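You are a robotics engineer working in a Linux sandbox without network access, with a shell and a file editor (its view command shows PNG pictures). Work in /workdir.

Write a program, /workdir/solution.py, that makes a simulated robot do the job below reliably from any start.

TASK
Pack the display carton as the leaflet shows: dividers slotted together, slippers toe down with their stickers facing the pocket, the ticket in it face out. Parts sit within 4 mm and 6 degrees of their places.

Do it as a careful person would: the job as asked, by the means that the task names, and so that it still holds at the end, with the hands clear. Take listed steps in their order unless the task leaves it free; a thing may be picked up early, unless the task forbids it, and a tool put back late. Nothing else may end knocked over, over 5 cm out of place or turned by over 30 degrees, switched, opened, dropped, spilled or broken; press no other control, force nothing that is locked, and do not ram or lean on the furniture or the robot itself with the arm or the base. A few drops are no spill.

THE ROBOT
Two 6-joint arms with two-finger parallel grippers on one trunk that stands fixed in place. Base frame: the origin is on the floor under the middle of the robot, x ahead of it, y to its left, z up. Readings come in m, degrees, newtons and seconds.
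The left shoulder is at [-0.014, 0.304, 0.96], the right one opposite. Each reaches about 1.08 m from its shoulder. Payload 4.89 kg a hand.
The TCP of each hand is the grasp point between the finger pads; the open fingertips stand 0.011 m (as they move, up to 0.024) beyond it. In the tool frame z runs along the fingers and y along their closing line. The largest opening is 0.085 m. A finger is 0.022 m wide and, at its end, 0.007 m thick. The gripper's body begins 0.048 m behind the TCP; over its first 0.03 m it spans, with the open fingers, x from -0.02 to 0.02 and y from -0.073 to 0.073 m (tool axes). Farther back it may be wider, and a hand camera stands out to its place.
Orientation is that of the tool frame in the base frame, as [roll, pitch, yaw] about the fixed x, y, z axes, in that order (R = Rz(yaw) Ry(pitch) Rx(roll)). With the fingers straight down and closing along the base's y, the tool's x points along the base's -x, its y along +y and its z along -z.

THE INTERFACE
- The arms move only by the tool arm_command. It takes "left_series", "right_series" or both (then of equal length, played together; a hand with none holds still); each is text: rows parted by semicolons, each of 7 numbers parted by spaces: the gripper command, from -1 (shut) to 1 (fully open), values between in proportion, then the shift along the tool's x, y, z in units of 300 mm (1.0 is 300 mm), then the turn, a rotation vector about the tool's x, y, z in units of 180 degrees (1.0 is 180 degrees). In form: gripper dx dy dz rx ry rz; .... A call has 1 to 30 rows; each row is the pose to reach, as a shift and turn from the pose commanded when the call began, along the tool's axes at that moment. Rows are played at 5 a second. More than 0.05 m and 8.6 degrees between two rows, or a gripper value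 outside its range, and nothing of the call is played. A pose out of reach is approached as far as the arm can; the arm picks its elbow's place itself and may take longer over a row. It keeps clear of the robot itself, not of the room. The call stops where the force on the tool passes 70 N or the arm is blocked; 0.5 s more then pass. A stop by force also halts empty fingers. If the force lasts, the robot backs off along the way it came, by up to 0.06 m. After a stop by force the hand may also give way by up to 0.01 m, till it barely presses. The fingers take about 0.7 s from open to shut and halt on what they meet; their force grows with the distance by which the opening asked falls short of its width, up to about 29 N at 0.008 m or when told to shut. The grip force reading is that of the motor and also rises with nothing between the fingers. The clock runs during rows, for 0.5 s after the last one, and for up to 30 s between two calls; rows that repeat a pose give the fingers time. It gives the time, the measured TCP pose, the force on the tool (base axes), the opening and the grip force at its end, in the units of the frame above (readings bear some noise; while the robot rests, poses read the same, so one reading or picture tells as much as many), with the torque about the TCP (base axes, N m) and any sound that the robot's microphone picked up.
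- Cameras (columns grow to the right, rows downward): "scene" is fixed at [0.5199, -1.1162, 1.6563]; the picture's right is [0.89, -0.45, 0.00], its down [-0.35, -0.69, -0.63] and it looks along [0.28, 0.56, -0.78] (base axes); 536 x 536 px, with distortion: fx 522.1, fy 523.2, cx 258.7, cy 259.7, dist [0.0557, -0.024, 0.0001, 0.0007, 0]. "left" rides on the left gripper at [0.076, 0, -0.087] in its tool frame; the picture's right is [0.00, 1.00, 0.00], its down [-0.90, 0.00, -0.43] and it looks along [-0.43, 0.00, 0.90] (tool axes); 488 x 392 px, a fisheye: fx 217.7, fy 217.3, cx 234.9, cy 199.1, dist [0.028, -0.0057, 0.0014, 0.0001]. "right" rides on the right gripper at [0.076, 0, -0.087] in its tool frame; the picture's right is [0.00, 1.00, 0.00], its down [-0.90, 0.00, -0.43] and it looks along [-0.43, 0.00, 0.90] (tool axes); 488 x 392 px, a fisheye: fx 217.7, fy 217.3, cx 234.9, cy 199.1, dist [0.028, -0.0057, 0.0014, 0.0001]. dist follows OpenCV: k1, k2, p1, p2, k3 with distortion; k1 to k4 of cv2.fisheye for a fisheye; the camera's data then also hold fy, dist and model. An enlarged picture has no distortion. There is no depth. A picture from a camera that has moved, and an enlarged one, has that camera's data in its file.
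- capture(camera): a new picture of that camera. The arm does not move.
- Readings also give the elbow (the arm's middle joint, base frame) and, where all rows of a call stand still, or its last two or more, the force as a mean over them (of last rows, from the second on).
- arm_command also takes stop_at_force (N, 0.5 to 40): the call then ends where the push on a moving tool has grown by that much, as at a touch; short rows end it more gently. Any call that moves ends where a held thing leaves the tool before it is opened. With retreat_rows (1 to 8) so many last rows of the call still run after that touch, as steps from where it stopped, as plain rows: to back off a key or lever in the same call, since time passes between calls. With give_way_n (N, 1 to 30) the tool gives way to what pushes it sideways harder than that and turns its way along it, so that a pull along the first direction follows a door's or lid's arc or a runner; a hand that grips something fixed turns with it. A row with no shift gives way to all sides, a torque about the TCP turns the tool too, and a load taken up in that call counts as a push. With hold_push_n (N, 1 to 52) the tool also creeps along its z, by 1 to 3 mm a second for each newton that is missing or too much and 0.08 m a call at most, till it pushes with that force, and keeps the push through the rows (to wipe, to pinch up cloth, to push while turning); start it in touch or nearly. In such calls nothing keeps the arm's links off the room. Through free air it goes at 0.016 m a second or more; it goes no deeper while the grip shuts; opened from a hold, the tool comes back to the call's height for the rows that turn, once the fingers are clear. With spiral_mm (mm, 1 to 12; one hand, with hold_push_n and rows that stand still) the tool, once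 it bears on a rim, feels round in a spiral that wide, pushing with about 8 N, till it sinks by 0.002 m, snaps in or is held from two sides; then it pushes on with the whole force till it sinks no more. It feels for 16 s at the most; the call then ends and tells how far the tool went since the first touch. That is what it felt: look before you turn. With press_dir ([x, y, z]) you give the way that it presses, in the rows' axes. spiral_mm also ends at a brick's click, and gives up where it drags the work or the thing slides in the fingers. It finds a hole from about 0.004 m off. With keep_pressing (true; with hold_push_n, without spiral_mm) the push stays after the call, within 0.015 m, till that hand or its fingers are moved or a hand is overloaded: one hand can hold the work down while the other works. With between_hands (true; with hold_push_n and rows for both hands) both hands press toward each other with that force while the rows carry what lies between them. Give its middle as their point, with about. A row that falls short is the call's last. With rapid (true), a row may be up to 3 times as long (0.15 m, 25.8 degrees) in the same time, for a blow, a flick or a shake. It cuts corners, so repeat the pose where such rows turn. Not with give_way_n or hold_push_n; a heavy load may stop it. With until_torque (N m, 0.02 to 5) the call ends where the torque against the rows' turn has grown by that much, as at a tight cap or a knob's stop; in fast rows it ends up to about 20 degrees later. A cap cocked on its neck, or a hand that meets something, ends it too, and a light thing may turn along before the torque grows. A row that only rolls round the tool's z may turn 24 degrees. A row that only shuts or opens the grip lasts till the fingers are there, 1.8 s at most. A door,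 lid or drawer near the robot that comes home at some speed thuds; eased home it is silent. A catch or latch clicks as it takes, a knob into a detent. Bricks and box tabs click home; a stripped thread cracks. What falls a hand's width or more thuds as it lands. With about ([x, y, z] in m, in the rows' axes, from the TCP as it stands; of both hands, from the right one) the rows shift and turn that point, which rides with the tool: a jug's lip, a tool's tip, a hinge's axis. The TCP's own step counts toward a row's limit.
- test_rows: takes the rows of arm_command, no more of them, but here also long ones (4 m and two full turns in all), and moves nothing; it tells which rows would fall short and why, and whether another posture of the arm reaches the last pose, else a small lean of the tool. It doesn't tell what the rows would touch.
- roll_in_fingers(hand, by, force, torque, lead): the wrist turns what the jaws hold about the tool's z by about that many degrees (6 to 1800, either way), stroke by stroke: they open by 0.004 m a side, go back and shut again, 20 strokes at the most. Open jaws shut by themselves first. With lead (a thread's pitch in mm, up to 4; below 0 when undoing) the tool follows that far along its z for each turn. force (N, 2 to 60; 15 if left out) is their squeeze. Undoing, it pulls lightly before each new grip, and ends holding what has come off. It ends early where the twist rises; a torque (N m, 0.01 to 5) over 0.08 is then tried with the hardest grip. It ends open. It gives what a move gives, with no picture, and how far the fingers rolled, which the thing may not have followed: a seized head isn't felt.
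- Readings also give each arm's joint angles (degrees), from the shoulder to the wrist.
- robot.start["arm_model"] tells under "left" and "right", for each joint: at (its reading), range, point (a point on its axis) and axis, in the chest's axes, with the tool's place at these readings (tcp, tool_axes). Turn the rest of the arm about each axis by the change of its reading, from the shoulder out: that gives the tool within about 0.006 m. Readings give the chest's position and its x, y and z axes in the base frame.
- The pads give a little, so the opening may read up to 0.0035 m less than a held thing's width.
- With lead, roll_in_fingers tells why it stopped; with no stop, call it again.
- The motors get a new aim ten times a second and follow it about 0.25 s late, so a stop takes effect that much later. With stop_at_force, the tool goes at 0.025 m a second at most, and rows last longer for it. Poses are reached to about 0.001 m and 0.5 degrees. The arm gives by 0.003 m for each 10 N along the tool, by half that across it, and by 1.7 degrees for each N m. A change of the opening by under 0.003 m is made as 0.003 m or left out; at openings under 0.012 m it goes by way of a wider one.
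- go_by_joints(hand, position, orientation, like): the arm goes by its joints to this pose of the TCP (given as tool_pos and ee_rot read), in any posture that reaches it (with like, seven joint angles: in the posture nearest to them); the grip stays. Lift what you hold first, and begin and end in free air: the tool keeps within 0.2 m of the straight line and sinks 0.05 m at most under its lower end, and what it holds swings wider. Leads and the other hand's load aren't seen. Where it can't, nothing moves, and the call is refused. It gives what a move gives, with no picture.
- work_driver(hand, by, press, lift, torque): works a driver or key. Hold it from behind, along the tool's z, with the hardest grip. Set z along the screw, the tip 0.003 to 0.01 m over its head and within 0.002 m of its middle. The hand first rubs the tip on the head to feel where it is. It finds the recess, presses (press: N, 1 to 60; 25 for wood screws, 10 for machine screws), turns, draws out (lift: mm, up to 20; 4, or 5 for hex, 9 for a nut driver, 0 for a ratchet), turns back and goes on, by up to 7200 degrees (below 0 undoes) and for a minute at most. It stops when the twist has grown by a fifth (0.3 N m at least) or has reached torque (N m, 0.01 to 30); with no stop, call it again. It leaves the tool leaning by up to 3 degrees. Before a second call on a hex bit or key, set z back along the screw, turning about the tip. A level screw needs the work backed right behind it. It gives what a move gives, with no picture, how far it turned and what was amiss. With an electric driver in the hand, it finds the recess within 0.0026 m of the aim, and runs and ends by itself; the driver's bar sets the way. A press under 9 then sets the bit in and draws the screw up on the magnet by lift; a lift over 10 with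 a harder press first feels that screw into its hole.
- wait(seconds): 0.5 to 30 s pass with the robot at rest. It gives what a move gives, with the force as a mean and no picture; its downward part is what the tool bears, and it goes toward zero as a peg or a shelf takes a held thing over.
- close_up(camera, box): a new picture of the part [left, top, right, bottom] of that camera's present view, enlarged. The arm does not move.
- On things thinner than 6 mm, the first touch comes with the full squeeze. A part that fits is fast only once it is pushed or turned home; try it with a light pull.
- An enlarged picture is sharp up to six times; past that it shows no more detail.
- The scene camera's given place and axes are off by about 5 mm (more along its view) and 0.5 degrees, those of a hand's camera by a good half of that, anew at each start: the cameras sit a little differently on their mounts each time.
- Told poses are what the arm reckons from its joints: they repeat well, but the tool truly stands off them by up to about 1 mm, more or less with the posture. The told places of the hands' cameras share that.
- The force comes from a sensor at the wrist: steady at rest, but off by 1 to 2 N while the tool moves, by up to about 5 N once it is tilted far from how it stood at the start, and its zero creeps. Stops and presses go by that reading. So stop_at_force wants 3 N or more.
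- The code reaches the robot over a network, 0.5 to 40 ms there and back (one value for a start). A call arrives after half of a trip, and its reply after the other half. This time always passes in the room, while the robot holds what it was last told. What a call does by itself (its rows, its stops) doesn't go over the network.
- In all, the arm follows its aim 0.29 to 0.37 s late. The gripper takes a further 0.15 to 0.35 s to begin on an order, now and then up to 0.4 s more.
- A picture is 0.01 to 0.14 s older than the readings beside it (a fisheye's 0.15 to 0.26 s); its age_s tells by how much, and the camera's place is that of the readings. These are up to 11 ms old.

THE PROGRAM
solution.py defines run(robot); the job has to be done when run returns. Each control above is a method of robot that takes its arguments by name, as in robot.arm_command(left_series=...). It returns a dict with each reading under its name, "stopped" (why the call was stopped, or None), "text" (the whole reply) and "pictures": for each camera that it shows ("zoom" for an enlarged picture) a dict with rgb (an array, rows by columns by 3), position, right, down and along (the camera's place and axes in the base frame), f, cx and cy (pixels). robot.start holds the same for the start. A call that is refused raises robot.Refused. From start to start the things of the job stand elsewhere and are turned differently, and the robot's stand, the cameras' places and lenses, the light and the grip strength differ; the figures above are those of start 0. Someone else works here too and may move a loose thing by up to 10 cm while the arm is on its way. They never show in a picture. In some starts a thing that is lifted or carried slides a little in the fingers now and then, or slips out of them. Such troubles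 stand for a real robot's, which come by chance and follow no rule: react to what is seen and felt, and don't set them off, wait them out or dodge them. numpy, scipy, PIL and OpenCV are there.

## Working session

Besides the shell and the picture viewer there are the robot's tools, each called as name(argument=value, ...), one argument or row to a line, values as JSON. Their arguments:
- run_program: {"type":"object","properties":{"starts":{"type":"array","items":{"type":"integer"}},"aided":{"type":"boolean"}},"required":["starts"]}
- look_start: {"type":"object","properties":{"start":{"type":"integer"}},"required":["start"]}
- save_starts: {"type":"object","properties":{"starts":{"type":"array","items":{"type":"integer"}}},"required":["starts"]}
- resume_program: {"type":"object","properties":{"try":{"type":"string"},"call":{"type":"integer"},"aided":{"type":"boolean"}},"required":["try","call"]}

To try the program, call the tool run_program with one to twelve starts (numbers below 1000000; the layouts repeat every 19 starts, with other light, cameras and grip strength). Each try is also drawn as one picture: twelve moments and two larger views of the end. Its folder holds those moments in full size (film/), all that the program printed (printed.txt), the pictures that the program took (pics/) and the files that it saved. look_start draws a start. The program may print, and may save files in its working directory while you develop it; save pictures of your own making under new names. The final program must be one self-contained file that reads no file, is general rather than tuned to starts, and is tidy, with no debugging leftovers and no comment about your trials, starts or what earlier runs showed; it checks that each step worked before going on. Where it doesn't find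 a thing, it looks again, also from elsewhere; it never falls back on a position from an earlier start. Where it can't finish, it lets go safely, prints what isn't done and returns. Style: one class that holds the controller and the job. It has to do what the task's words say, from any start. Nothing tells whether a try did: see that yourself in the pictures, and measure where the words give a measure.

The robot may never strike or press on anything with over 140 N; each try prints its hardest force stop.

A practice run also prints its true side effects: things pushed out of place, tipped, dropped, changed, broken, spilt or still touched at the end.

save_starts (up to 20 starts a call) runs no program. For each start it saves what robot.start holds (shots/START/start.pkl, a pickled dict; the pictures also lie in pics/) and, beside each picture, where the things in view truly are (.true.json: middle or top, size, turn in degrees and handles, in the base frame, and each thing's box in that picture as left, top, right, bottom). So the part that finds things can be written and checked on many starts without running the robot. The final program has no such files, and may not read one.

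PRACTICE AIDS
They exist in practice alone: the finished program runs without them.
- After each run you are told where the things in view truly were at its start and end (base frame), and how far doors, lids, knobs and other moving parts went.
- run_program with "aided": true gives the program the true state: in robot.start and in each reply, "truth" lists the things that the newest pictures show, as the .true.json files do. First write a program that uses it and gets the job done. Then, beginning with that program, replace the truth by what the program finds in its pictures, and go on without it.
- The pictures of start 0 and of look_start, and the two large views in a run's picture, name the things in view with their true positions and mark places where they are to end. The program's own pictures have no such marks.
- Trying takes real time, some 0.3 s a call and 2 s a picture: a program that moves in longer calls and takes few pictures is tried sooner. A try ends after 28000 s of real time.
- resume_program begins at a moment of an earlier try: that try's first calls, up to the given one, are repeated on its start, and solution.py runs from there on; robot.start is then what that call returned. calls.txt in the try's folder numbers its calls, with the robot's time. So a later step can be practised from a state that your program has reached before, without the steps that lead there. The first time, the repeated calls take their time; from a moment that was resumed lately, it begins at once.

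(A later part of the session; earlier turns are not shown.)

```bash
cd /workdir && cat src/p0_head.py src/p5_control.py
```

```text
import functools
import itertools

import cv2
import numpy as np
from scipy import ndimage
from scipy.spatial.transform import Rotation


# ---------------------------------------------------------------- controller and job

ON_BENCH = pose((0, 0, BENCH))
WORK_AREA = np.array([(0.55, -1.0), (1.2, 0.16)])
WIDE, FOR_HEEL, FOR_CARTON, FOR_CARD, SHUT = 0.085, 0.058, 0.032, 0.022, 0.0
CARD_HELD, HEEL_HELD, SLIPPER_HELD = (0.001, 0.006), (0.018, 0.048), (0.004, 0.066)
LEVEL_SPREAD, FREE_SPREAD = (0.007, 0.007, 0.0005, 0, 0, 4), (0.006, 0.008, 0.006, 8, 12, 6)
CARD_SPREAD = (0.006, 0.005, 0.004, 6, 3, 3)
MOUNT_PLAY = {"right": (0.003, 0.003, 0.006, 0.3, 0.3, 0.3), "scene": (0.006, 0.006, 0.008, 0.5, 0.5, 0.5)}
SET_LEAN, REST_LEAN, FLOOR_GAP = 5.5, {"left": 1.9, "right": 2.3}, 0.0022
TOE_CREEP = 0.0065  # how far the toe end of a standing slipper shifts as its heel is squeezed
SLANTS = (45, 52, 38, 60, 31, 70)
EASY_REACH = 0.882
WELL_PLACED, PLACED = (0.0029, 5.0), (0.0035, 5.6)
TRIES = 7
Setback = RuntimeError  # a step did not work; the job looks again and retries


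class Packer:
    """Packs the carton with the right hand, guided by its camera and the scene camera."""

    def __init__(self, robot):
        self.robot, self.reading = robot, dict(robot.start)
        self.setbacks = (Setback, robot.Refused, ValueError, cv2.error)
        self.arms = {side: read_arm(robot.start, side) for side in ("left", "right")}
        self.asked = {side: WIDE for side in self.arms}
        self.lenses = robot.start["pictures"]
        self.mounts = {camera: np.eye(4) for camera in self.lenses}
        self.gains = {}
        self.overview = []
        self.bench = (np.eye(4), np.array([WORK_AREA[0, 0], -1.2, 0]), np.array([1.5, 1.5, BENCH]))
        self.scene = self.carton = self.rack = self.leaflet = None
        self.loose = {}     # part: pose in the room
        self.packed = {}    # part: pose in the carton
        self.held = {}      # part: pose in the right hand
        self.troubles = {}  # part: its last setback
        self.tries = dict.fromkeys(PLACES, 0)
        self.bad_grasps = []

    # ------------------------------------------------------------ moving

    def tool(self, side="right"):
        return pose(self.reading[side + "_tool_pos"], turn("xyz", self.reading[side + "_ee_rot"]))

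    def opening(self, side="right"):
        return self.reading[side + "_opening"]

    def play(self, poses, side="right", **options):
        """Plays tool poses as rows. Gives the reason for a stop, or None."""
        origin = self.tool(side)
        for first in range(0, len(poses), 30):
            steps = [inverse(origin) @ goal for goal in poses[first:first + 30]]
            rows = [np.r_[2 * self.asked[side] / WIDE - 1, step[:3, 3] / 0.3, to_vector(step[:3, :3]) / np.pi]
                    for step in steps]
            series = "; ".join(" ".join(f"{number:.6f}" for number in row) for row in rows)
            self.reading.update(self.robot.arm_command(**{side + "_series": series}, **options))
            if self.reading["stopped"]:
                return self.reading["stopped"]
            origin = origin @ steps[-1]
        return None

    def line(self, *goals, side="right", pace=0.03, **options):
        """Moves straight from goal to goal. Gives the reason for a stop, or None."""
        poses = [self.tool(side)]
        for goal in goals:
            count = int(np.max(apart(poses[-1], goal) / (pace, 6))) + 1
            poses += [blend(poses[-1], goal, share / count) for share in [*range(1, count), count - 0.25, count]]
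        return self.play(poses[1:] + poses[-1:], side, **options)

    def lower(self, *goals):
        """Feels its way down from goal to goal, going on after a touch or two. Tells whether it arrived."""
        for _ in range(3):
            ahead = [goal for goal in goals[:-1] if goal[2, 3] < self.tool()[2, 3]]
            self.line(*ahead, goals[-1], stop_at_force=4)
            if near(self.tool(), goals[-1], 0.0035, 3):
                return True
        return False

    def grip(self, opening, side="right"):
        self.asked[side] = min(opening, WIDE)
        if self.play([self.tool(side)], side):
            self.play([self.tool(side)] * 4, side)

    def obstacles(self, *without):
        """All that is known to stand in the way, as boxes, less the named things."""
        things = {"bench": [self.bench], "unseen": [(ON_BENCH, (0.6, WORK_AREA[1, 1] + 0.1, 0), (1.5, 1.5, 0.15))]}
        if self.leaflet is not None:
            things["leaflet"] = [(self.leaflet @ pose(R=turn("x", -LEAFLET_LEAN)), (-LEAFLET_HALF_WIDTH, -0.003, 0),
                                  (LEAFLET_HALF_WIDTH, 0.1, LEAFLET_LENGTH))]
        if self.rack is not None:
            things["rack"] = rack_boxes(self.rack)
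        if self.carton is not None:
            things["carton"] = carton_boxes(self.carton)
            things.update({part: body_boxes(part, self.carton @ T) for part, T in self.packed.items()})
        things.update({part: body_boxes(part, T) for part, T in self.loose.items()})
        return [box for name, boxes in things.items() if name not in without for box in boxes]

    def screens(self, *without):
        """The boxes that may hide the named things. What lies deep in the carton counts as hidden."""
        boxes = self.obstacles("bench", "leaflet", *without)
        boxes += [box for part, T in self.held.items() for box in body_boxes(part, self.tool() @ T)]
        if "carton" not in without:
            boxes.append((self.carton, CARTON * (-1, -1, 0), CARTON - (0, 0, 0.007)))
        return boxes

    def room_for(self, tools, opening, boxes, spare=1.0):
        """The least gap that hand and arm keep to the boxes at these poses; -1 if one is out of reach."""
        balls = []
        for tool in tools:
            joints = joints_for(self.arms["right"], tool, spare)
            if joints is None:
                return -1
            balls += [moved_balls(tool, hand_balls(opening)), link_balls(forward(self.arms["right"], joints)[1])]
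        return clearance(np.vstack(balls), boxes)

    def travel(self, goal, side="right"):
        """Goes to a pose by the joints, lifting the arm as little as keeps it clear."""
        arm, boxes = self.arms[side], self.obstacles()
        start, end = joints_for(arm, self.tool(side), -1), joints_for(arm, goal, 0.3)
        if start is None or end is None:
            raise Setback("a pose is out of reach")
        loads = [moved_balls(T, body_balls(part)) for part, T in self.held.items() if side == "right"]
        hand = np.vstack([hand_balls(self.opening(side)), hand_balls(self.asked[side]), *loads])
        shoulder = np.eye(6)[1]
        for first, last in sorted(itertools.product((0, 3, 6, 10, 15, 24), repeat=2), key=sum):
            stops = [start, start - first * shoulder, end - last * shoulder, end]
            rows = [forward(arm, start)] + [row for a, b in itertools.pairwise(stops) if np.any(a != b)
                                            for row in joint_rows(arm, a, b)]
            gaps = clearance(np.array([np.vstack([moved_balls(T, hand), link_balls(p)]) for T, p in rows]), boxes)
            way = np.cumsum([0] + [apart(a, b) @ (1, 0.001) for (a, _), (b, _) in itertools.pairwise(rows)])
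            needed = np.minimum(gaps[0] + 0.15 * way, gaps[-1] + 0.15 * (way[-1] - way)).clip(max=0.028) - 0.006
            if np.all(gaps >= needed):
                break
        else:
            raise Setback("there is no free way")
        stopped = self.play([T for T, _ in rows[1:]] + [goal], side)
        if stopped or not near(self.tool(side), goal, 0.006, 3):
            raise Setback(f"the arm did not arrive ({stopped})")

    # ------------------------------------------------------------ looking

    def arm_boxes(self, tool):
        """What the robot hides from a camera with its right hand at this pose."""
        arm = self.arms["right"]
        joints = joints_for(arm, tool, 0)
        links = [] if joints is None else link_balls(forward(arm, joints)[1])
        return (hand_boxes(tool, self.opening()) + hand_boxes(self.tool("left"), self.opening("left"))
                + [(pose(ball[:3]), -ball[3], ball[3]) for ball in links])

    def picture(self, points, camera="right"):
        """An enlarged picture of the part of a camera's view that holds the points."""
        lens = self.lenses[camera]
        eye = told_pose(lens) if camera == "scene" else self.tool(camera) @ HAND_CAMERA
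        box = box_around(lens, apply(inverse(eye @ self.mounts[camera]), points))
        shot = self.robot.close_up(camera=camera, box=box)["pictures"]["zoom"]
        rgb = shot["rgb"].astype(np.float32) / 255
        if camera not in self.gains:
            self.gains[camera] = white_balance(rgb)
        return {"camera": camera, "rgb": rgb * self.gains[camera], "overexposed": ramp(rgb, 0.94, 0.98),
                "pose": told_pose(shot) @ self.mounts[camera], "f": shot["f"], "maps": {},
                "centre": np.array([shot["cx"], shot["cy"]]), "hands": self.arm_boxes(self.tool())}

    def face(self, points, distance, spin, lean):
        """Takes the hand camera to where it sees the points, and tells whether there is such a place."""
        target = points.mean(0)
        outward = heading(target - self.arms["right"]["points"][0])
        for more, farther in itertools.product((0, 10, 20, 30, 40), (0, 0.05, 0.1)):
            tool = viewpoint(target, pointing(spin + outward, lean + more, outward), distance + farther)
            if self.room_for([tool], WIDE, self.obstacles()) > 0.025:
                self.travel(tool)
                return True
        return False

    def view(self, points, distance, spin=0, lean=0):
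        if not self.face(points, distance, spin, lean):
            raise Setback("there is no place to look from")
        return self.picture(points)

    def survey(self):
        """Pictures of the whole work area, each time from somewhat different places."""
        shift = 0.04 * np.sin(self.reading["t"]) if self.overview else 0
        self.overview = [self.view(corners((0.58, y - 0.2, BENCH), (1.19, y + 0.2, BENCH)), 0.47, spin, 10)
                         for y, spin in ((-0.72 + shift, 20), (-0.42 + shift, 0), (-0.12 + shift, -20))]

    def view_all_round(self, points):
        return [self.picture(points) for spin, lean in ((0, 30), (80, 0), (0, -40), (-80, 0))
                if self.face(points, 0.27, spin, lean)]

    def find_bench_edge(self):
        points = np.dstack(np.meshgrid(np.arange(WORK_AREA[0, 0], 0.75, 0.002), np.arange(-0.85, 0, 0.02), BENCH))
        bare = np.mean(best_colour(self.overview, ["bench"], points), axis=0) > 0.4
        self.bench[1][0] = points[0, bare.argmax(), 0] - 0.004

    def best_match(self, name, model, guesses, pictures, least, **options):
        for T, quality, _ in best_first(fit(model, T, pictures, LEVEL_SPREAD, 0.014, **options) for T in guesses):
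            if quality > least:
                return raised(T, BENCH - T[2, 3])
        raise Setback(f"the {name} is not found")

    def carton_points(self):
        return apply(self.carton, corners(-CARTON * (1, 1, 0) - (0.015, 0.015, 0), CARTON + 0.015))

    def find_carton(self):
        model, options = carton_model(rough=True), {"camera": "right", "play": MOUNT_PLAY["right"]}
        guesses = search(model[0], ON_BENCH, self.overview, *WORK_AREA, range(-178, 0, 8))
        self.carton = self.best_match("carton", model, guesses, self.overview, 0.45, **options)
        front = self.view(self.carton_points(), 0.25, 0, 28)
        self.carton = self.best_match("carton", model, [self.carton], [front], 0.45, **options)
        lettering = [(side * x, -CARTON[1], z) for side in (-1, 1)
                     for x in np.linspace(0.07, 0.125, 30) for z in np.linspace(0.034, 0.058, 12)]
        if colour_share(front, "orange", apply(self.carton, lettering)) > 0.8:
            self.carton = self.carton @ pose(R=turn("z", 180))
        return front

    def carton_seen(self, pictures):
        """Updates the carton's pose from pictures, and tells whether it is about where it was."""
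        dividers = [part for part in DIVIDERS if part in self.packed]
        model = carton_model() + [moved_model(PLACES[part], card_top_model(part[0]))[0] for part in dividers]
        screens = self.screens("carton", *dividers)
        T, quality, _ = fit(model, self.carton, pictures, (0.003, 0.003, 0.0003, 0, 0, 1.5), 0.008, screens)
        if quality > 0.55:
            self.carton = raised(T, (BENCH - T[2, 3]) / 2)
        return quality > 0.55

    def follow_carton(self, pictures):
        if not self.carton_seen(pictures):
            raise Setback("the carton is not where it was")

    def spot_carton(self):
        """Follows the carton by the scene camera alone, also where it has been moved."""
        picture = self.picture(apply(self.carton, corners((-0.26, -0.18, 0), (0.26, 0.18, 0.1))), "scene")
        model, middle = carton_model(), self.carton[:2, 3]
        guesses = search(model[0], self.carton, [picture], middle - 0.12, middle + 0.12, range(-40, 41, 8))
        fits = (fit(model, T, [picture], LEVEL_SPREAD, 0.014,
                    [box for part in self.packed for box in body_boxes(part, T @ PLACES[part])])
                for T in (self.carton, *guesses))
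        T, quality, _ = first_good(fits)
        if quality > 0.5:
            self.carton = T

    def calibrate(self, camera, pictures, spread, reach):
        """Finds from its views of the carton how a camera sits on its mount. Gives the correction."""
        fits = (fit(carton_model(), self.carton, pictures, spread, reach, self.screens("carton"),
                    camera=camera, play=MOUNT_PLAY[camera], seed=seed) for seed in range(12))
        self.carton, quality, correction = best_first(fits)[0]
        if quality < 0.6:
            raise Setback(f"the {camera} camera's views of the carton do not agree")
        self.mounts[camera] = self.mounts[camera] @ correction
        return correction

    def lost(self, parts=PLACES):
        return [part for part in parts if part not in self.packed and part not in self.loose]

    def find_cards(self):
        """Finds the rack, and reads which card stands in which of its seats."""
        guesses = search(rack_model()[0], ON_BENCH, self.overview, *WORK_AREA, range(-178, 0, 8))
        guesses = [T for T in guesses if apart(T, self.carton)[0] > 0.12]
        self.rack = self.best_match("rack", rack_model(), guesses, self.overview, 0.5)
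        points = apply(self.rack, corners((-0.155, -0.06, 0.04), (0.155, 0.06, 0.09)))
        pictures = [self.view(points, 0.25, -90), self.view(points, 0.24, 0, 18)]
        missing = [part for part in self.lost() if part[0] in CARDS]
        height, spread = CARDS["long"][2], (0.005, 0.002, 0.0005, 0, 0, 1)
        middle = [{"rims": rim(level_rectangle(0.016, 0.0015, height), 0.002), "colour": "light", "tolerance": 0.0002}]
< truncated lines 273-680 >
...     turned = pose(lifted, turn("xyz", angles) @ tool[:3, :3])
            T = turned @ self.held[part]
            balls = moved_balls(T, body_balls(part))
            if not any(angles) or min(self.room_for([turned], self.opening(), boxes), clearance(balls, boxes)) > 0.015:
                sight = shown({**self.scene, "hands": self.arm_boxes(turned)}, balls[:, :3], boxes).mean() / 0.7
                facing = abs(unit(apply(inverse(T), self.scene["pose"][:3, 3]))[1]) / 0.2 if part[0] in CARDS else 1
                found.append((min(sight, 1) * min(facing, 1) - 0.004 * np.linalg.norm(angles), turned))
        return [turned for _, turned in sorted(found, key=lambda item: -item[0])]

    def measure_held(self, part, opening):
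        """Measures how the part sits in the fingers. Gives the pictures taken, or None where they don't tell."""
        T, half = self.tool() @ self.held[part], CARDS.get(part[0], SLIPPER) + 0.012
        points = apply(T, corners(-half, half))
        pictures = [self.picture(np.vstack([points, opening]), "scene"), self.picture(opening)]
        if part[0] in CARDS:
            askew = 0.5 + 2000 * max(self.opening() - 0.003, 0)
            model, spread = card_model(part[0]), (0.004, 0.0005, 0.005, askew, 3, askew)
        else:
            pictures.append(self.picture(points))
            model, spread = slipper_model(*part, self.opening() / UNSQUASHED), (0.0015, 0.006, 0.004, 3, 2, 3, 0.03)
        swings = sorted(range(-40, 41, 10), key=abs)
        guesses = [self.tool() @ pose(R=turn("y", swing)) @ self.held[part] for swing in swings]
        about = inverse(self.held[part])[:3, 3]
        fits = [first_good(fit(model, guess, pictures, spread, 0.018, about=about) for guess in guesses)]
        if part[0] in CARDS:  # seen edge on, one face may have been taken for the other
            fits += [fit(model, fits[0][0] @ pose((0, aside, 0)), pictures, spread, 0.006, about=about)
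                     for aside in (-0.003, 0.003)]
        T, quality, _ = max(fits, key=lambda result: result[1] + 0.04 * (result is fits[0]))
        if quality < 0.6:
            return None
        self.held[part] = inverse(self.tool()) @ T
        return pictures[:2]

    def measure_near(self, part, station, opening):
        """Shows the held part to the cameras till it is measured. Gives the pictures, or None."""
        for tool in self.showing_poses(part, station)[:3]:
            self.travel(tool)
            pictures = self.measure_held(part, opening)
            if pictures:
                return pictures
        return None

    def line_up(self, part, station):
        """Next to its place: measures how the held part sits in the fingers. Tells whether the carton is there."""
        pictures = self.measure_near(part, self.carton @ station, self.round_place(part))
        if not pictures:
            raise Setback("it does not sit in the fingers as it should")
        if not near(self.tool() @ self.held[part], self.carton @ station, 0.025, 10):
            self.travel(self.carton @ station @ inverse(self.held[part]))
            pictures[1] = self.picture(self.round_place(part))
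        return self.carton_seen(pictures)

    def way_in(self, part):
        """A part's poses in the carton's frame: where it is measured, and from there into its place."""
        place = PLACES[part]
        if part[0] in CARDS:
            entry = 0.049 if part[0] == "ticket" else 0.089
            return [raised(place, height) for height in (0.103, entry + 0.012, entry, -0.001)]
        place = raised(leaning(part, SET_LEAN), FLOOR_GAP)
        over = 0.18 if ("right", part[1]) in self.packed else 0.11
        return [pose((0, y, z)) @ place for y, z in (
            (-0.11 - place[1, 3], over), (-0.004, over), (-0.004, 0.084), (-0.003, 0.045), (0, 0.02), (0, 0))]

    def let_go_in_place(self, part):
        """Lets go of a part and draws back.

        A slipper's toe is off its middle, so by itself it would slump toward its little toe. It has been
        set down leaning the other way, and one finger now pushes it nearly upright."""
        grasp = inverse(centred(self.held[part]))
        self.release({"long": FOR_CARD, "short": FOR_CARD, "ticket": 0.015}.get(part[0], FOR_HEEL))
        self.packed[part] = PLACES[part]
        if part in SLIPPERS:
            upright = self.carton @ leaning(part, REST_LEAN[part[0]])
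            push = upright @ pose((LITTLE_TOE[part[0]] * (HEEL_WIDTH - self.opening()) / 2, 0, 0)) @ grasp
            self.line(push, pace=0.0008)
            self.line(upright @ grasp)
        self.line(backed(self.tool(), 0.04), raised(backed(self.tool(), 0.06), 0.05))

    def put_in(self, part):
        """Lifts the held part, lowers it into its place and lets go."""
        station, *way = self.way_in(part)
        self.lift(part)
        for _ in range(3):
            if not self.line_up(part, station):
                self.spot_carton()
                continue
            # A squeezed slipper sits more askew between the pads than it will once they open.
            hold = blend(self.held[part], squared_up(self.held[part]), 0.8 * (part in SLIPPERS))
            tools = [self.carton @ T @ inverse(hold) for T in way]
            if self.room_for(tools, self.opening(), self.obstacles(), 0.3) < -0.002:
                raise Setback("it has shifted too far in the fingers")
            if self.line(*tools[:2]):
                raise Setback("it was lost over the carton")
            if self.lower(*tools[2:]):
                return self.let_go_in_place(part)
            if not self.still_holding() or self.line(tools[0]):
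                break
        raise Setback("it did not go all the way in")

    def set_straight(self, part):
        """Grips a slipper that stands askew in its cell, and sets it down anew.

        The fingers come down over its heel and draw it to the middle, so as to pass between its neighbours.
        Held by the heel's end it may keep its lean, so its toe is swung over by that much more."""
        T, place, grasp = self.loose[part], self.carton @ PLACES[part], self.packing_grasp(part)
        if grasp is None:
            raise Setback("its heel cannot be gripped")
        grasp = pose((0, -0.016, -0.009)) @ grasp
        upright = T @ pose(R=turn("z", angle_about(T[:3, 2], T[:3, 1], place[:3, 1])))
        upright = upright @ pose((-apply(inverse(place), upright[:3, 3])[0], 0, 0))
        aside = upright @ pose((0.7 * apply(inverse(upright) @ T, (0, -0.063, 0))[0], 0, 0))
        self.asked["right"] = HEEL_WIDTH + 0.008
        self.travel(raised(aside @ grasp, 0.06))
        if (self.line(raised(aside @ grasp, 0.022), pace=0.008)
                or self.line(raised(upright @ grasp, 0.016), pace=0.0006)):
            raise Setback("the fingers met something on their way in")
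        self.close_on(part, upright, grasp, HEEL_HELD, slack=0.012)
        side = LITTLE_TOE[part[0]]
        swing = max(side * apply(inverse(place) @ T, TOE)[0] + TOE_CREEP, 0) / (TOE - STICKER)[1]
        goal = (self.carton @ self.way_in(part)[-1] @ pivot(STICKER, (0, 0, side), np.degrees(swing))
                @ inverse(self.held[part]))
        self.line(raised(self.tool(), 0.006), goal, pace=0.005)
        self.let_go_in_place(part)

    def sits_well(self, part, pictures):
        """Measures a part at its place. It then counts as packed, as loose or as lost."""
        place, guesses, about = self.carton @ PLACES[part], [np.eye(4)], (0, 0, 0)
        if part in DIVIDERS:
            model, spread = card_top_model(part[0]), (0.001, 0.001, 0.003, 0, 1, 0.5)
        elif part in SLIPPERS:
            model, spread, about = slipper_model(*part), (0.001, 0, 0.001, 2, 2, 3), WIDEST
            guesses = [pivot((0, 0.008, -0.007), (1, 0, 0), slump) @ inverse(PLACES[part]) @ leaning(part, lean)
                       for slump in (0, 9, 18) for lean in (1, 9, -5)]
        else:
            model, spread = card_model("ticket", "light"), (0.002, 0.001, 0.003, 2, 1, 1)
        screens = self.screens(part)
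        seen, quality, _ = first_good(fit(model, place @ T, pictures, spread, 0.012, screens, about) for T in guesses)
        if part[0] == "ticket":
            seen = right_way_round("ticket", seen, pictures, screens, place)
        self.packed.pop(part, None)
        self.loose.pop(part, None)
        # The front row will push the dividers against the back row, which must not be near to tipping then.
        shaky = (part[0] == "left" and not any(foot == "right" for foot, _ in self.packed)
                 and angle_about(place[:3, 2], place[:3, 1], seen[:3, 1]) > 3.4)
        there = quality > (0.75 if part[0] == "ticket" else 0.5)
        fussy = self.tries[part] < TRIES - 3 and ("ticket", "card") not in self.packed
        if there and (near(seen, place, *WELL_PLACED) and not shaky if fussy else near(seen, place, *PLACED)):
            self.packed[part] = inverse(self.carton) @ seen
        elif there:
            self.loose[part] = seen
        return part in self.packed

    def askew(self, part):
        return part in self.loose and near(self.loose[part], self.carton @ PLACES[part], 0.025, 28)

    def inspect(self, *sought):
        """Checks that the slippers and the ticket packed so far still sit well, and whether the sought parts do."""
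        whole, *halves = (apply(self.carton, corners((left, -0.075, 0.05), (right, 0.07, 0.155)))
                          for left, right in ((-0.15, 0.15), (-0.15, 0), (0, 0.15)))
        self.face(whole, 0.33, 0, 30)
        pictures = [self.picture(whole, "scene"), *map(self.picture, halves)]
        self.follow_carton(pictures)
        for part in PLACES:
            if part in sought or part in self.packed and part not in DIVIDERS:
                self.sits_well(part, pictures)

    def pack_part(self, part):
        if part not in self.loose:
            raise Setback("it is not found")
        if part[0] in CARDS:
            self.take_card(part)
            self.put_in(part)
        elif self.askew(part):
            self.set_straight(part)
        else:
            self.take_slipper(part)
            self.put_in(part)
        half = CARDS.get(part[0], SLIPPER) + 0.01
        points = np.vstack([self.round_place(part), apply(self.carton @ PLACES[part], corners(-half, half))])
        pictures = [self.picture(points), self.picture(points, "scene")]
        self.follow_carton(pictures)
        if not self.sits_well(part, pictures):
            self.inspect(part)

    # ------------------------------------------------------------ the whole job

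    def still_holding(self):
        if self.held:
            self.play([self.tool()] * 6)
            if self.opening() < 0.001:
                self.held.clear()
        return bool(self.held)

    def empty_hand(self):
        """Draws the hand back from the work, and lays down what it still holds."""
        if self.still_holding():
            (part, T), = self.held.items()
            self.lift(part)
            self.spot_carton()
            if part[0] in CARDS:
                seat = self.seat_for(part, centred(T))
                if seat is None:
                    raise Setback("there is no room for it in the rack")
                self.stand_in_rack(part, seat)
            else:
                plan = self.spot_for(part, self.tool() @ T, [T]) or self.spot_for(part, self.tool() @ T, [T], True)
                if not plan:
                    raise Setback("there is no room to lay it down")
                self.lay_down(part, plan[0])
        elif self.tool()[2, 3] < BENCH + 0.15 or self.room_for([self.tool()], self.opening(), self.obstacles()) < 0.03:
            self.grip(min(self.opening() + FOR_CARD, max(self.opening(), FOR_HEEL)))
            self.line(backed(self.tool(), 0.04), raised(backed(self.tool(), 0.06), 0.05))

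    def recover(self, part):
        """After a setback with a part: frees the hand, and looks for everything anew."""
        sought = [other for other in PLACES if self.askew(other)]
        self.empty_hand()
        self.asked["right"] = WIDE
        self.survey()
        if not self.carton_seen(self.overview):
            self.find_carton()
        self.loose = {other: T for other, T in self.loose.items() if other not in sought}
        self.inspect(*sought, *self.lost([part]))
        if part[0] in CARDS and part not in self.packed and not self.askew(part):
            self.find_cards_again()
        self.find_slippers()
        if part in self.lost(SLIPPERS):
            self.find_fallen(part)

    def pack(self):
        """Packs the parts in the leaflet's order. Nothing else goes in while a divider is missing."""
        tries, unsure = self.tries, None
        while True:
            missing = [part for part in PLACES if part not in self.packed
                       and (tries[part] < TRIES or part in DIVIDERS)]
            step = [part for part in missing if part[0] == missing[0][0]]
            part = min(step, key=lambda part: tries[part] // 2, default=None)
            if part is None or tries[part] == TRIES:
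                return
            tries[part] += 1
            try:
                if unsure or part not in self.loose:
                    self.recover(unsure or part)
                unsure = None
                self.arrange_carton()
                if part not in self.packed:
                    self.pack_part(part)
                if step == [part] and part not in DIVIDERS:
                    self.inspect()
            except self.setbacks as setback:
                self.troubles[part], unsure = f" ({setback})", unsure or part

    def hands_clear(self):
        self.empty_hand()
        self.asked["right"] = WIDE
        self.travel(pose((0.5, -0.45, 1.1), DOWN))

    def set_down_here(self):
        """The last resort for a held part: lowers it till it bears on something, and lets go."""
        above = self.tool()
        if self.held:
            self.line(raised(above, BENCH - above[2, 3]), stop_at_force=4)
            self.release(self.opening() + 0.03)
        self.line(raised(above, 0.03), stop_at_force=15)

    def insist(self, step):
        """Tries a step up to three times, and tells whether it worked."""
        for _ in range(3):
            try:
                step()
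                return True
            except self.setbacks as setback:
                print(setback)
        return False

    def work(self):
        if self.insist(self.set_up):
            self.pack()
        if not (self.insist(self.hands_clear) or self.insist(self.set_down_here) and self.insist(self.hands_clear)):
            print("The right hand could not be drawn back.")
        missing = [" ".join(part) + self.troubles.get(part, "") for part in PLACES if part not in self.packed]
        print("Not packed: " + ", ".join(missing) if missing else "The carton is packed.")


def run(robot):
    Packer(robot).work()
```

```bash
cd /workdir && sed -n 262,480p src/p5_control.py
```

```text
        missing = [part for part in self.lost() if part[0] in CARDS]
        height, spread = CARDS["long"][2], (0.005, 0.002, 0.0005, 0, 0, 1)
        middle = [{"rims": rim(level_rectangle(0.016, 0.0015, height), 0.002), "colour": "light", "tolerance": 0.0002}]
        rows = {y: fit(card_top_model("long"), self.rack @ pose((0, y, RACK[2] + height)), pictures, spread, 0.008)
                for y in RACK_SLOTS}
        unbroken = max(rows, key=lambda y: rows[y][1] + fit(middle, rows[y][0], pictures, (0,) * 6, 0.002)[1])
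        for y, (row, _, _) in rows.items():
            for x in (0,) if y == unbroken and DIVIDERS[0] in missing else (RACK_SEAT, -RACK_SEAT):
                face = apply(row, corners((x - 0.04, 0, height - 0.006), (x + 0.04, 0, height)))
                red, _, blue = colours_at(pictures[1:], face).sum(0)
                kind = "long" if x == 0 else "short" if blue < 0.76 * red else "ticket"
                seat = self.rack @ pose((x, y, RACK[2] + CARDS[kind][2]))
                T, quality, _ = fit(card_top_model(kind), seat, pictures, spread, 0.008)
                part = next((part for part in missing if part[0] == kind), None)
                if part and quality > 0.55:
                    self.loose[part] = T
                    missing.remove(part)

    def match_card(self, part, pictures, guesses, least=0.75, anyhow=True):
        """Looks for a card at the guessed poses, then lying anyhow. Tells whether it is found."""
        self.loose.pop(part, None)
        kind, screens, solid, tried = part[0], self.screens(), self.obstacles("rack") + self.screens("rack"), []

        def fits():
            for guess in itertools.chain(guesses, (T for p in pictures if anyhow for T in card_guesses(kind, p))):
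                if not any(near(guess, other, 0.006, 6) for other in tried):
                    tried.append(guess)
                    T, quality, _ = fit(card_model(kind)[:1], guess, pictures, CARD_SPREAD, 0.016, screens)
                    free = clearance(moved_balls(T, body_balls(part)), solid) > -0.008
                    yield T, free * quality * face_shown(kind, T, pictures, grown(screens, 0.004))

        T, quality = first_good(fits(), 0.85)
        if quality > least:
            self.loose[part] = right_way_round(kind, T, pictures, screens, guesses[0])
        return part in self.loose

    def look_at_card(self, part, T):
        reach = np.linalg.norm(CARDS[part[0]]) + 0.02
        points = T[:3, 3] + corners((-reach, -reach, -0.02), (reach, reach, 0.02))
        return self.match_card(part, self.view_all_round(points), [T])

    def find_cards_again(self):
        """Checks on the loose cards, and looks for the lost ones, which may lie anyhow round the rack."""
        pictures = self.view_all_round(apply(self.rack, corners((-0.22, -0.1, 0), (0.22, 0.16, 0.06))))
        cards = [part for part in PLACES if part[0] in CARDS]
        for part in [part for part in cards if part in self.loose]:
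            self.match_card(part, pictures, [self.loose[part]], anyhow=False)
        for part in self.lost(cards):
            half, _, height = CARDS[part[0]]
            standing = [self.rack @ pose((x * (RAILS[0] - half), y, RACK[2] * (y < RACK[1]) + height))
                        for y in np.linspace(-1, 2.5, 8) * RACK_SLOTS[0] for x in np.linspace(-1, 1, 7)]
            for views in (pictures, self.overview):
                if self.match_card(part, views, standing, 0.55) and self.look_at_card(part, self.loose[part]):
                    break

    def see_again(self, part, pictures):
        """Updates the pose of a loose slipper, or forgets it where the pictures no longer show it there."""
        before = self.loose.pop(part)
        seen, quality, _ = fit(slipper_model(*part), before, pictures, LEVEL_SPREAD, 0.012, self.screens())
        if quality > 0.6:
            self.loose[part] = seen
        return part in self.loose

    def find_slippers(self):
        """Finds the slippers that lie on their soles. Where a sticker is hidden, the shape tells the foot."""
        for part in [part for part in SLIPPERS if part in self.loose]:
            self.see_again(part, self.overview)
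        screens, matches = self.screens(), []
        for part in self.lost(SLIPPERS):
            model = slipper_model(*part)
            for guess in search(model[0], raised(ON_BENCH, SLIPPER[2]), self.overview, *WORK_AREA):
                T, quality, _ = fit(model, guess, self.overview, LEVEL_SPREAD, 0.014, screens)
                foot = read_sticker(T, self.overview, screens)
                if quality > 0.68 and foot in (part[0], None):
                    matches.append((quality + (foot is not None), part, T))
        for _, part, T in sorted(matches, key=lambda match: -match[0]):
            if part not in self.loose and all(apart(T, other)[0] > 0.035 for other in self.loose.values()):
                self.loose[part] = T

    def find_fallen(self, part):
        """Looks from all sides for a slipper that may lie any way up, or on something."""
        known = grown(self.obstacles("bench"), 0.004)
        body = coloured_body(self.overview, part[1], (*WORK_AREA[0], BENCH), (*WORK_AREA[1], BENCH + 0.16), 0.01, known)
        if body is not None:
            points = corners(*[(*(body.mean(0)[:2] + side), BENCH + 0.08 + side * 0.7) for side in (-0.12, 0.12)])
            pictures = self.view_all_round(points)
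            body = coloured_body(pictures, part[1], points[0], points[-1], 0.004, known)
        if body is not None:
            model, screens = slipper_model(*part), self.screens()
            fits = [fit(model, T, pictures, FREE_SPREAD, 0.025, screens) for T in poses_along(body)]
            fits = [fit(model, T, pictures, FREE_SPREAD, 0.01, screens) for T, _, _ in best_first(fits)[:4]]
            T, quality, _ = best_first(fits)[0]
            twins = [self.carton @ place for place in self.packed.values()] + list(self.loose.values())
            if quality > 0.6 and not any(near(T, twin, 0.025, 30) for twin in twins):
                self.loose[part] = T

    def set_up(self):
        """Finds all things, and how the cameras sit on their mounts."""
        self.travel(pose((0.45, 0.5, 1.1), DOWN), "left")
        scene = self.scene = self.picture(corners((*WORK_AREA[0], BENCH), (*WORK_AREA[1], BENCH + 0.15)), "scene")
        guesses = search(leaflet_model()[0], ON_BENCH, [scene], *WORK_AREA, range(-122, -57, 4), 0.01)
        self.leaflet = self.best_match("leaflet", leaflet_model(), guesses, [scene], 0.35)
        self.survey()
        pictures = [self.find_carton()] + [self.view(self.carton_points(), 0.3, spin, 15) for spin in (70, -70)]
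        correction = self.calibrate("right", pictures, (0.005, 0.005, 0, 0, 0, 1), 0.016)
        for picture in self.overview:
            picture["pose"] = picture["pose"] @ correction
        self.find_bench_edge()
        self.find_cards()
        pictures = [self.picture(self.carton_points(), "scene")]
        scene["pose"] = scene["pose"] @ self.calibrate("scene", pictures, (0,) * 6, 0.035)
        guesses = [self.leaflet @ pose((x, y, 0)) for x in (-0.018, 0, 0.018) for y in (-0.04, -0.02, 0, 0.02)]
        self.leaflet = self.best_match("leaflet", leaflet_model(), guesses, [scene, *self.overview], 0.3,
                                       screens=self.screens())
        self.find_slippers()

    # ------------------------------------------------------------ taking

    def lift(self, part):
        """Lifts the held part out of the rack or the carton, or off the bench."""
        T = self.tool() @ self.held[part]
        clear = BENCH + (0.115 if part[0] in CARDS else 0.184 if self.in_carton(T) else 0)
        height = max(clear - moved_balls(T, body_balls(part))[:, 2].min(), 0.04 * (part in SLIPPERS))
        goal = raised(self.tool(), height)
        if self.line(goal, pace=0.02) and (not self.still_holding() or self.line(goal, pace=0.02)):
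            raise Setback("it did not come up")

    def failed_before(self, tool):
        return any(near(tool, bad, 0.005, 5) for bad in self.bad_grasps)

    def close_on(self, part, T, grasp, widths, slack=0.004):
        """Moves in on a part at T, shuts the fingers, and checks that they hold something of its width."""
        self.bad_grasps.append(T @ grasp)
        if self.line(T @ grasp, stop_at_force=8) and not near(self.tool(), T @ grasp, slack, 3):
            raise Setback("the fingers met something on their way in")
        self.grip(SHUT)
        if not widths[0] < self.opening() < widths[1]:
            raise Setback("the fingers did not get hold of it")
        del self.loose[part], self.bad_grasps[-1]
        self.held[part] = squared_up(inverse(self.tool()) @ T)

    def card_grasp(self, part):
        """A grasp on the top edge of a loose card by which it can be put into its place; or None."""
        kind, T, place = part[0], self.loose[part], self.carton @ PLACES[part]
        along, over = {"long": (0.02, 0), "short": (0.025, 0), "ticket": (0, 0.009)}[kind]
        there = self.obstacles("carton", part, *self.packed)
        here = there if self.askew(part) else self.obstacles(part)
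        for slant, spin in itertools.product((0, 10, 20, -10, -20), (0, 180)):
            grasp = pose(R=turn("z", spin)) @ pose((-along, 0, CARDS[kind][2] + over), pointing(0, slant))
            if all(self.room_for([at @ grasp, backed(at @ grasp, 0.05), raised(at @ grasp, 0.1)], FOR_CARD, boxes)
                   > 0.003 for at, boxes in ((T, here), (place, there))):
                return grasp
        return None

    def take_card(self, part):
        for _ in range(9):
            grasp = self.card_grasp(part)
            if grasp is not None:
                self.asked["right"] = FOR_CARD
                self.travel(backed(self.loose[part] @ grasp, 0.05))
                return self.close_on(part, self.loose[part], grasp, CARD_HELD)
            plan = self.pinch_for(part, self.loose[part], 0.002)
            if not self.look_at_card(part, self.pick_up_card(part, *plan) if plan else self.slide_card(part)):
                raise Setback("it is not where it was left")
        raise Setback("its top edge cannot be gripped")

    def seat_for(self, part, held, quarters=(0, 1, 3, 2)):
        """A free seat in the rack into which a card that is held like this can be put; or None."""
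        boxes, others = self.obstacles(part), self.obstacles(part, "rack", "bench")
        for seat, spin in ((seat, spin) for k in quarters for seat in rack_seats(part[0], k) for spin in (0, 180)):
            T = self.rack @ pose(seat[:3, 3], turn("z", spin) @ seat[:3, :3])
            tool = T @ inverse(held)
            if (tool[2, 2] < -0.3 and clearance(moved_balls(T, body_balls(part)), others) > 0.012
                    and self.room_for([tool, backed(tool, 0.06), raised(tool, 0.1)], FOR_CARD, boxes) > 0.004):
                return T
        return None

    def pinch_for(self, part, T, margin):
        """A pinch on a card at T, and a seat in the rack for it then, upright if may be; or None."""
        boxes, (pinches, balls) = self.obstacles(part), card_pinches(part[0])
        gaps = clearance(balls, [(inverse(T) @ at, low, high) for at, low, high in boxes])
        free = list(itertools.islice((
            (G, opening, held) for (G, opening, held), gap in zip(pinches, gaps)
            if gap > margin and not self.failed_before(T @ G)
            and self.room_for([backed(T @ G, by) for by in (0, 0.025, 0.05)]
                              + [raised(T @ G, up) for up in (0.03, 0.06, 0.12)], opening, boxes) > margin), 150))
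        for quarters, pinch in itertools.product(([0], [1, 3]), free):
            seat = self.seat_for(part, pinch[2], quarters)
            if seat is not None:
                return *pinch, seat
        return None

    def pick_up_card(self, part, grasp, opening, held, seat):
        """Pinches a fallen card and stands it in the rack. Gives its pose there."""
        T, self.asked["right"] = self.loose[part], opening
        self.travel(backed(T @ grasp, 0.05))
        self.close_on(part, T, grasp, (CARD_HELD[0], opening))
        self.held[part] = held
        self.lift(part)
        self.stand_in_rack(part, seat)
        return seat

    def stand_in_rack(self, part, seat):
        """Stands the held card in a seat of the rack, feeling for the slot."""
        station, half = raised(seat, 0.1), CARDS[part[0]] + 0.03
        if not self.measure_near(part, station, apply(station, corners(-half, half))) and not self.still_holding():
            raise Setback("it has left the fingers")
        tool = seat @ inverse(self.held[part])
        if self.room_for([tool], FOR_CARD, self.obstacles(), 0.3) < 0:
            tool = raised(tool, 0.01)
        self.travel(raised(tool, 0.1))
        for aside in (0, 0.0015, -0.0015, 0.003, -0.003, 0):
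            self.line(raised(tool @ pose((0, aside, 0)), 0.03))
            if self.lower(raised(tool @ pose((0, aside / 2, 0)), 0.002)):
                break
        self.release(FOR_CARD)
        self.loose[part] = seat
        self.line(backed(self.tool(), 0.06))
```

```bash
cd /workdir && sed -n 480,676p src/p5_control.py
```

```text
    def slide_for(self, part):
        """Where to press on a fallen card, and where to slide it: up onto the rack, or till it can be pinched."""
        T, balls, boxes = self.loose[part], body_balls(part), self.obstacles(part)
        on_rack = bool(moved_balls(T, balls)[:, 2].max() > BENCH + RAILS[2] - 0.002)
        bearer, low, high = (self.rack, -RACK_TOP, RACK_TOP) if on_rack else self.bench
        level = frame((*T[:2, 3], BENCH + on_rack * RAILS[2] + 0.0015), T[:3, :3].T * [(1, 1, 0), (0, 0, 1), (1, 1, 0)])
        uphill, others = -np.sign(T[2, 1]) * T[:3, 1] * (1, 1, 0), self.obstacles(part, "bench", *["rack"] * on_rack)
        slope = np.linalg.norm(uphill)
        presses = [pose(T[:3, 3] + (0, 0, fingertip(0)), pointing(spin)) for spin in (0, 45, -45, 90, -90)]
        for length, angle in itertools.product(np.arange(0.015, 0.2, 0.01), range(0, 360, 15)):
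            shift = turn("z", angle) @ self.rack[:3, 0] * length
            way = [pose(share * shift) for share in np.linspace(0, 1, 13)]
            gaps = clearance(np.array([moved_balls(step @ level, balls) for step in way]), others)
            middle = apply(inverse(bearer), T[:3, 3] + shift)
            if (slope < min(shift @ uphill / length + 0.1, 0.55) and gaps.min() > min(gaps[0], 0.004) - 0.001
                    and np.minimum(middle - low, high - middle)[:2].min() > 0.008):
                press = next((tool for tool in presses if self.room_for(
                    [step @ raised(tool, 0.012) for step in way[::6]], SHUT, boxes) > 0.003), None)
                if press is not None and (slope > 0.15 or self.pinch_for(part, way[-1] @ level, 0.004)):
                    return press, way[-1] @ level
        raise Setback("there is no way to grip it")

    def slide_card(self, part):
        """Presses on the middle of a fallen card with the fingertips and slides it. Gives its pose then."""
        press, goal = self.slide_for(part)
        self.asked["right"] = SHUT
        self.travel(raised(press, 0.07))
        self.line(raised(press, 0.014))
        self.line(raised(press, -0.003), pace=0.001, stop_at_force=3)
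        shift = pose((goal[:3, 3] - press[:3, 3]) * (1, 1, 0))
        self.line(self.tool(), self.tool(), shift @ self.tool(), pace=0.003, hold_push_n=5)
        self.line(raised(self.tool(), 0.07))
        return goal

    def packing_grasp(self, part, T=None, slants=SLANTS):
        """A heel grasp by which a slipper, if need be one lying at T, can be put into its cell; or None."""
        place, boxes = self.carton @ PLACES[part], self.obstacles(part)
        for grasp in map(heel_grasp, slants):
            if T is not None:
                way = [backed(T @ grasp, by) for by in (0, 0.035, 0.07)]
                if self.failed_before(way[0]) or self.room_for(way, FOR_HEEL, boxes) < 0.002:
                    continue
            tool = place @ grasp
            if self.room_for([tool, backed(tool, 0.07), raised(tool, 0.17)], 0.03, boxes) > 0.002:
                return grasp
        return None

    def approach_slipper(self, part, grasp, opening):
        """Goes before a slipper, and tells whether it is the one meant and still lies as it did."""
        T, self.asked["right"] = self.loose[part], opening
        self.travel(backed(T @ grasp, 0.07))
        pictures = [self.picture(apply(T, corners(-SLIPPER - 0.01, SLIPPER + 0.01)))]
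        if not self.see_again(part, pictures):
            raise Setback("it is not where it was")
        named = (read_sticker(self.loose[part], pictures) or part[0], part[1])
        if named != part and named not in self.packed:
            self.loose[named] = self.loose.pop(part)
            raise Setback("this is the other one of the pair")
        return near(self.loose[part], T, 0.006, 3)

    def free_spots(self):
        """Points with bare bench, or only slippers, all round them."""
        ring = np.array([turn("z", a) @ (r, 0, 0) for a in range(0, 360, 12) for r in (0.02, 0.045, 0.065, 0.085)])
        spots = np.array([(x, y, BENCH) for x in np.arange(0.66, 0.93, 0.03) for y in np.arange(-0.84, 0.02, 0.03)])
        bare = best_colour(self.overview, ["bench", *SLIPPER_COLOURS], spots[:, None] + ring) > 0.5
        return spots[bare.mean(1) > 0.92]

    def spot_for(self, part, T, holds, anywhere=False):
        """Where near T to let a slipper go so that its heel can then be gripped, and from which hold; or None."""
        others = self.obstacles(part, "bench")
        slants = [slant for slant in SLANTS if self.packing_grasp(part, None, [slant]) is not None][:1]
        chances = [(let_go_pose(part, inverse(held)), inverse(held)) for held in holds]
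        spots = [pose(spot, turn("z", yaw)) for spot in self.free_spots() for yaw in range(-180, 1, 20) if holds]
        for spot in sorted(spots, key=lambda spot: apart(T, spot) @ (1, 0.0005)):
            lying = raised(spot, SLIPPER[2])
            if (clearance(moved_balls(lying, body_balls(part)), others) > 0.02
                    and (anywhere or self.packing_grasp(part, lying, slants) is not None)):
                for choice, (above, grasp) in enumerate(chances):
                    tool = spot @ above @ grasp
                    if self.room_for([tool, backed(tool, 0.07), raised(tool, 0.04)], WIDE, others) > 0.008:
                        return spot @ above, choice
        return None

    def lay_down(self, part, T):
        tool = T @ inverse(self.held[part])
        self.travel(raised(tool, 0.04))
        self.line(raised(tool, 0.001), stop_at_force=5)
        self.release(WIDE)
        self.loose[part] = T
        self.line(backed(self.tool(), 0.07))

    def in_carton(self, T):
        return bool(np.all(np.abs(apply(inverse(self.carton), T[:3, 3]))[:2] < CARTON[:2] + 0.02))

    def open_grasps(self, part, margin):
        """The surest of the grasps, with their openings, for which there is room round a loose slipper."""
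        T, itself = self.loose[part], body_boxes(part, np.eye(4))
        boxes = [self.bench, *grown(self.obstacles(part, "bench"), margin)]
        return list(itertools.islice((
            (G, opening) for G, opening in any_grasps(T)
            if not self.failed_before(T @ G) and self.room_for([T @ G], 0.03, boxes) > 0.001
            and self.room_for([T @ G, backed(T @ G, 0.07), raised(T @ G, 0.04)], opening, boxes) > 0.002
            and clearance(moved_balls(G, hand_balls(opening)), itself) > -0.002), 80))

    def relay_slipper(self, part):
        """Lays a slipper down anew, so that its heel can be gripped."""
        for margin in (0.01, 0, -0.005):
            grasps = self.open_grasps(part, margin)
            plan = self.spot_for(part, self.loose[part], [squared_up(inverse(grasp)) for grasp, _ in grasps])
            if plan:
                break
        else:
            raise Setback("there is no way to grip it")
        target, choice = plan
        grasp, opening = grasps[choice]
        if self.approach_slipper(part, grasp, opening):
            self.close_on(part, self.loose[part], grasp, SLIPPER_HELD)
            self.lift(part)
            self.lay_down(part, target)

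    def take_slipper(self, part):
        for _ in range(5):
            grasp = self.packing_grasp(part, self.loose[part])
            if grasp is None:
                self.relay_slipper(part)
            elif self.approach_slipper(part, grasp, FOR_HEEL):
                return self.close_on(part, self.loose[part], grasp, HEEL_HELD)
        raise Setback("its heel cannot be gripped")

    def awkwardness(self, carton):
        """By how much a carton at this pose stands beyond easy reach, or too near to the rack."""
        return max(np.hypot(*carton[:2, 3] - self.arms["right"]["points"][0, :2]) - EASY_REACH,
                   0.018 - clearance(moved_balls(carton, carton_balls()), rack_boxes(self.rack)))

    def way_for_carton(self):
        """A grasp on the carton's near wall, and its poses on the way to facing the robot within easy reach."""
        boxes, back = self.obstacles("bench", "carton"), np.sign(self.carton[0, 1])
        spots = [pose((x, y, 0)) @ self.carton for x, y in itertools.product(np.linspace(-0.1, 0.1, 21), repeat=2)]
        spots.sort(key=lambda spot: apart(spot, self.carton)[0] + 4 * max(self.awkwardness(spot), -0.012))
        for spot, spin, sense in itertools.product(spots, (0, 180), (1, -1)):
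            grasp = pose((0, back * (0.0035 - CARTON[1]), CARTON[2] - 0.008), pointing(spin))
            poses = [*(raised(blend(self.carton, spot, share), 0.002) for share in (0, 0.5, 1)), spot]
            if back < 0:
                turning = [spot @ pose((0, 0.08, 0.12), turn("z", sense * angle)) for angle in range(0, 181, 45)]
                poses = [raised(self.carton, 0.12), *turning,
                         *(spot @ pose((0, 0, height), turn("z", 180)) for height in (0.1, 0.02, 0))]
            gaps = clearance(np.array([moved_balls(T, carton_balls()) for T in poses]), boxes)
            joints = [joints_for(self.arms["right"], T @ grasp, 0.3) for T in poses]
            if (gaps[-1] > 0.01 and gaps.min() > min(gaps[0], 0.01) - 0.001
                    and all(angles is not None for angles in joints) and np.abs(np.diff(joints, axis=0)).max() < 90):
                return grasp, poses
        raise Setback("the carton cannot be brought within reach")

    def arrange_carton(self):
        """Turns the empty carton round if its pocket faces away, and shifts it if it stands awkwardly."""
        if self.packed or self.carton[0, 1] > 0 and self.awkwardness(self.carton) < 0:
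            return
        grasp, poses = self.way_for_carton()
        self.asked["right"] = FOR_CARTON
        self.travel(raised(self.carton @ grasp, 0.06))
        self.follow_carton([self.picture(self.carton_points(), "scene")])
        self.line(self.carton @ grasp, stop_at_force=8)
        self.grip(SHUT)
        if not 0.003 < self.opening() < 0.01:
            raise Setback("the fingers did not get hold of the carton")
        if self.line(*(T @ grasp for T in poses[:-1]), pace=0.015):
            self.line(poses[0] @ grasp, self.carton @ grasp, stop_at_force=10)
            raise Setback("the carton did not come along")
        self.line(poses[-1] @ grasp, stop_at_force=8)
        self.carton = poses[-1]
        self.grip(FOR_CARTON)
        self.line(raised(self.tool(), 0.06))
        self.inspect()

    # ------------------------------------------------------------ putting in

    def release(self, opening):
        self.grip(opening)
        self.held.clear()

    def round_place(self, part):
        """Points round the opening by which a part goes into its place."""
        x, y, _ = PLACES[part][:3, 3]
        half = CARTON[0] + 0.01 if part[0] == "long" else 0.08
        return apply(self.carton, corners((x - half, -0.07, 0.05), (x + half, 0.07, CARTON[2])))

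    def showing_poses(self, part, station):
        """Tool poses at the station in which the scene camera sees the held part, the least turned first."""
        boxes, tool, found = self.obstacles(), station @ inverse(self.held[part]), []
        for angles in itertools.product((0, 18, -18), (0, 18, -18), (0, 30, -30, 60, -60)):
            lifted = tool[:3, 3] + (0, 0, 0.04 * any(angles))
            turned = pose(lifted, turn("xyz", angles) @ tool[:3, :3])
            T = turned @ self.held[part]
            balls = moved_balls(T, body_balls(part))
            if not any(angles) or min(self.room_for([turned], self.opening(), boxes), clearance(balls, boxes)) > 0.015:
                sight = shown({**self.scene, "hands": self.arm_boxes(turned)}, balls[:, :3], boxes).mean() / 0.7
```

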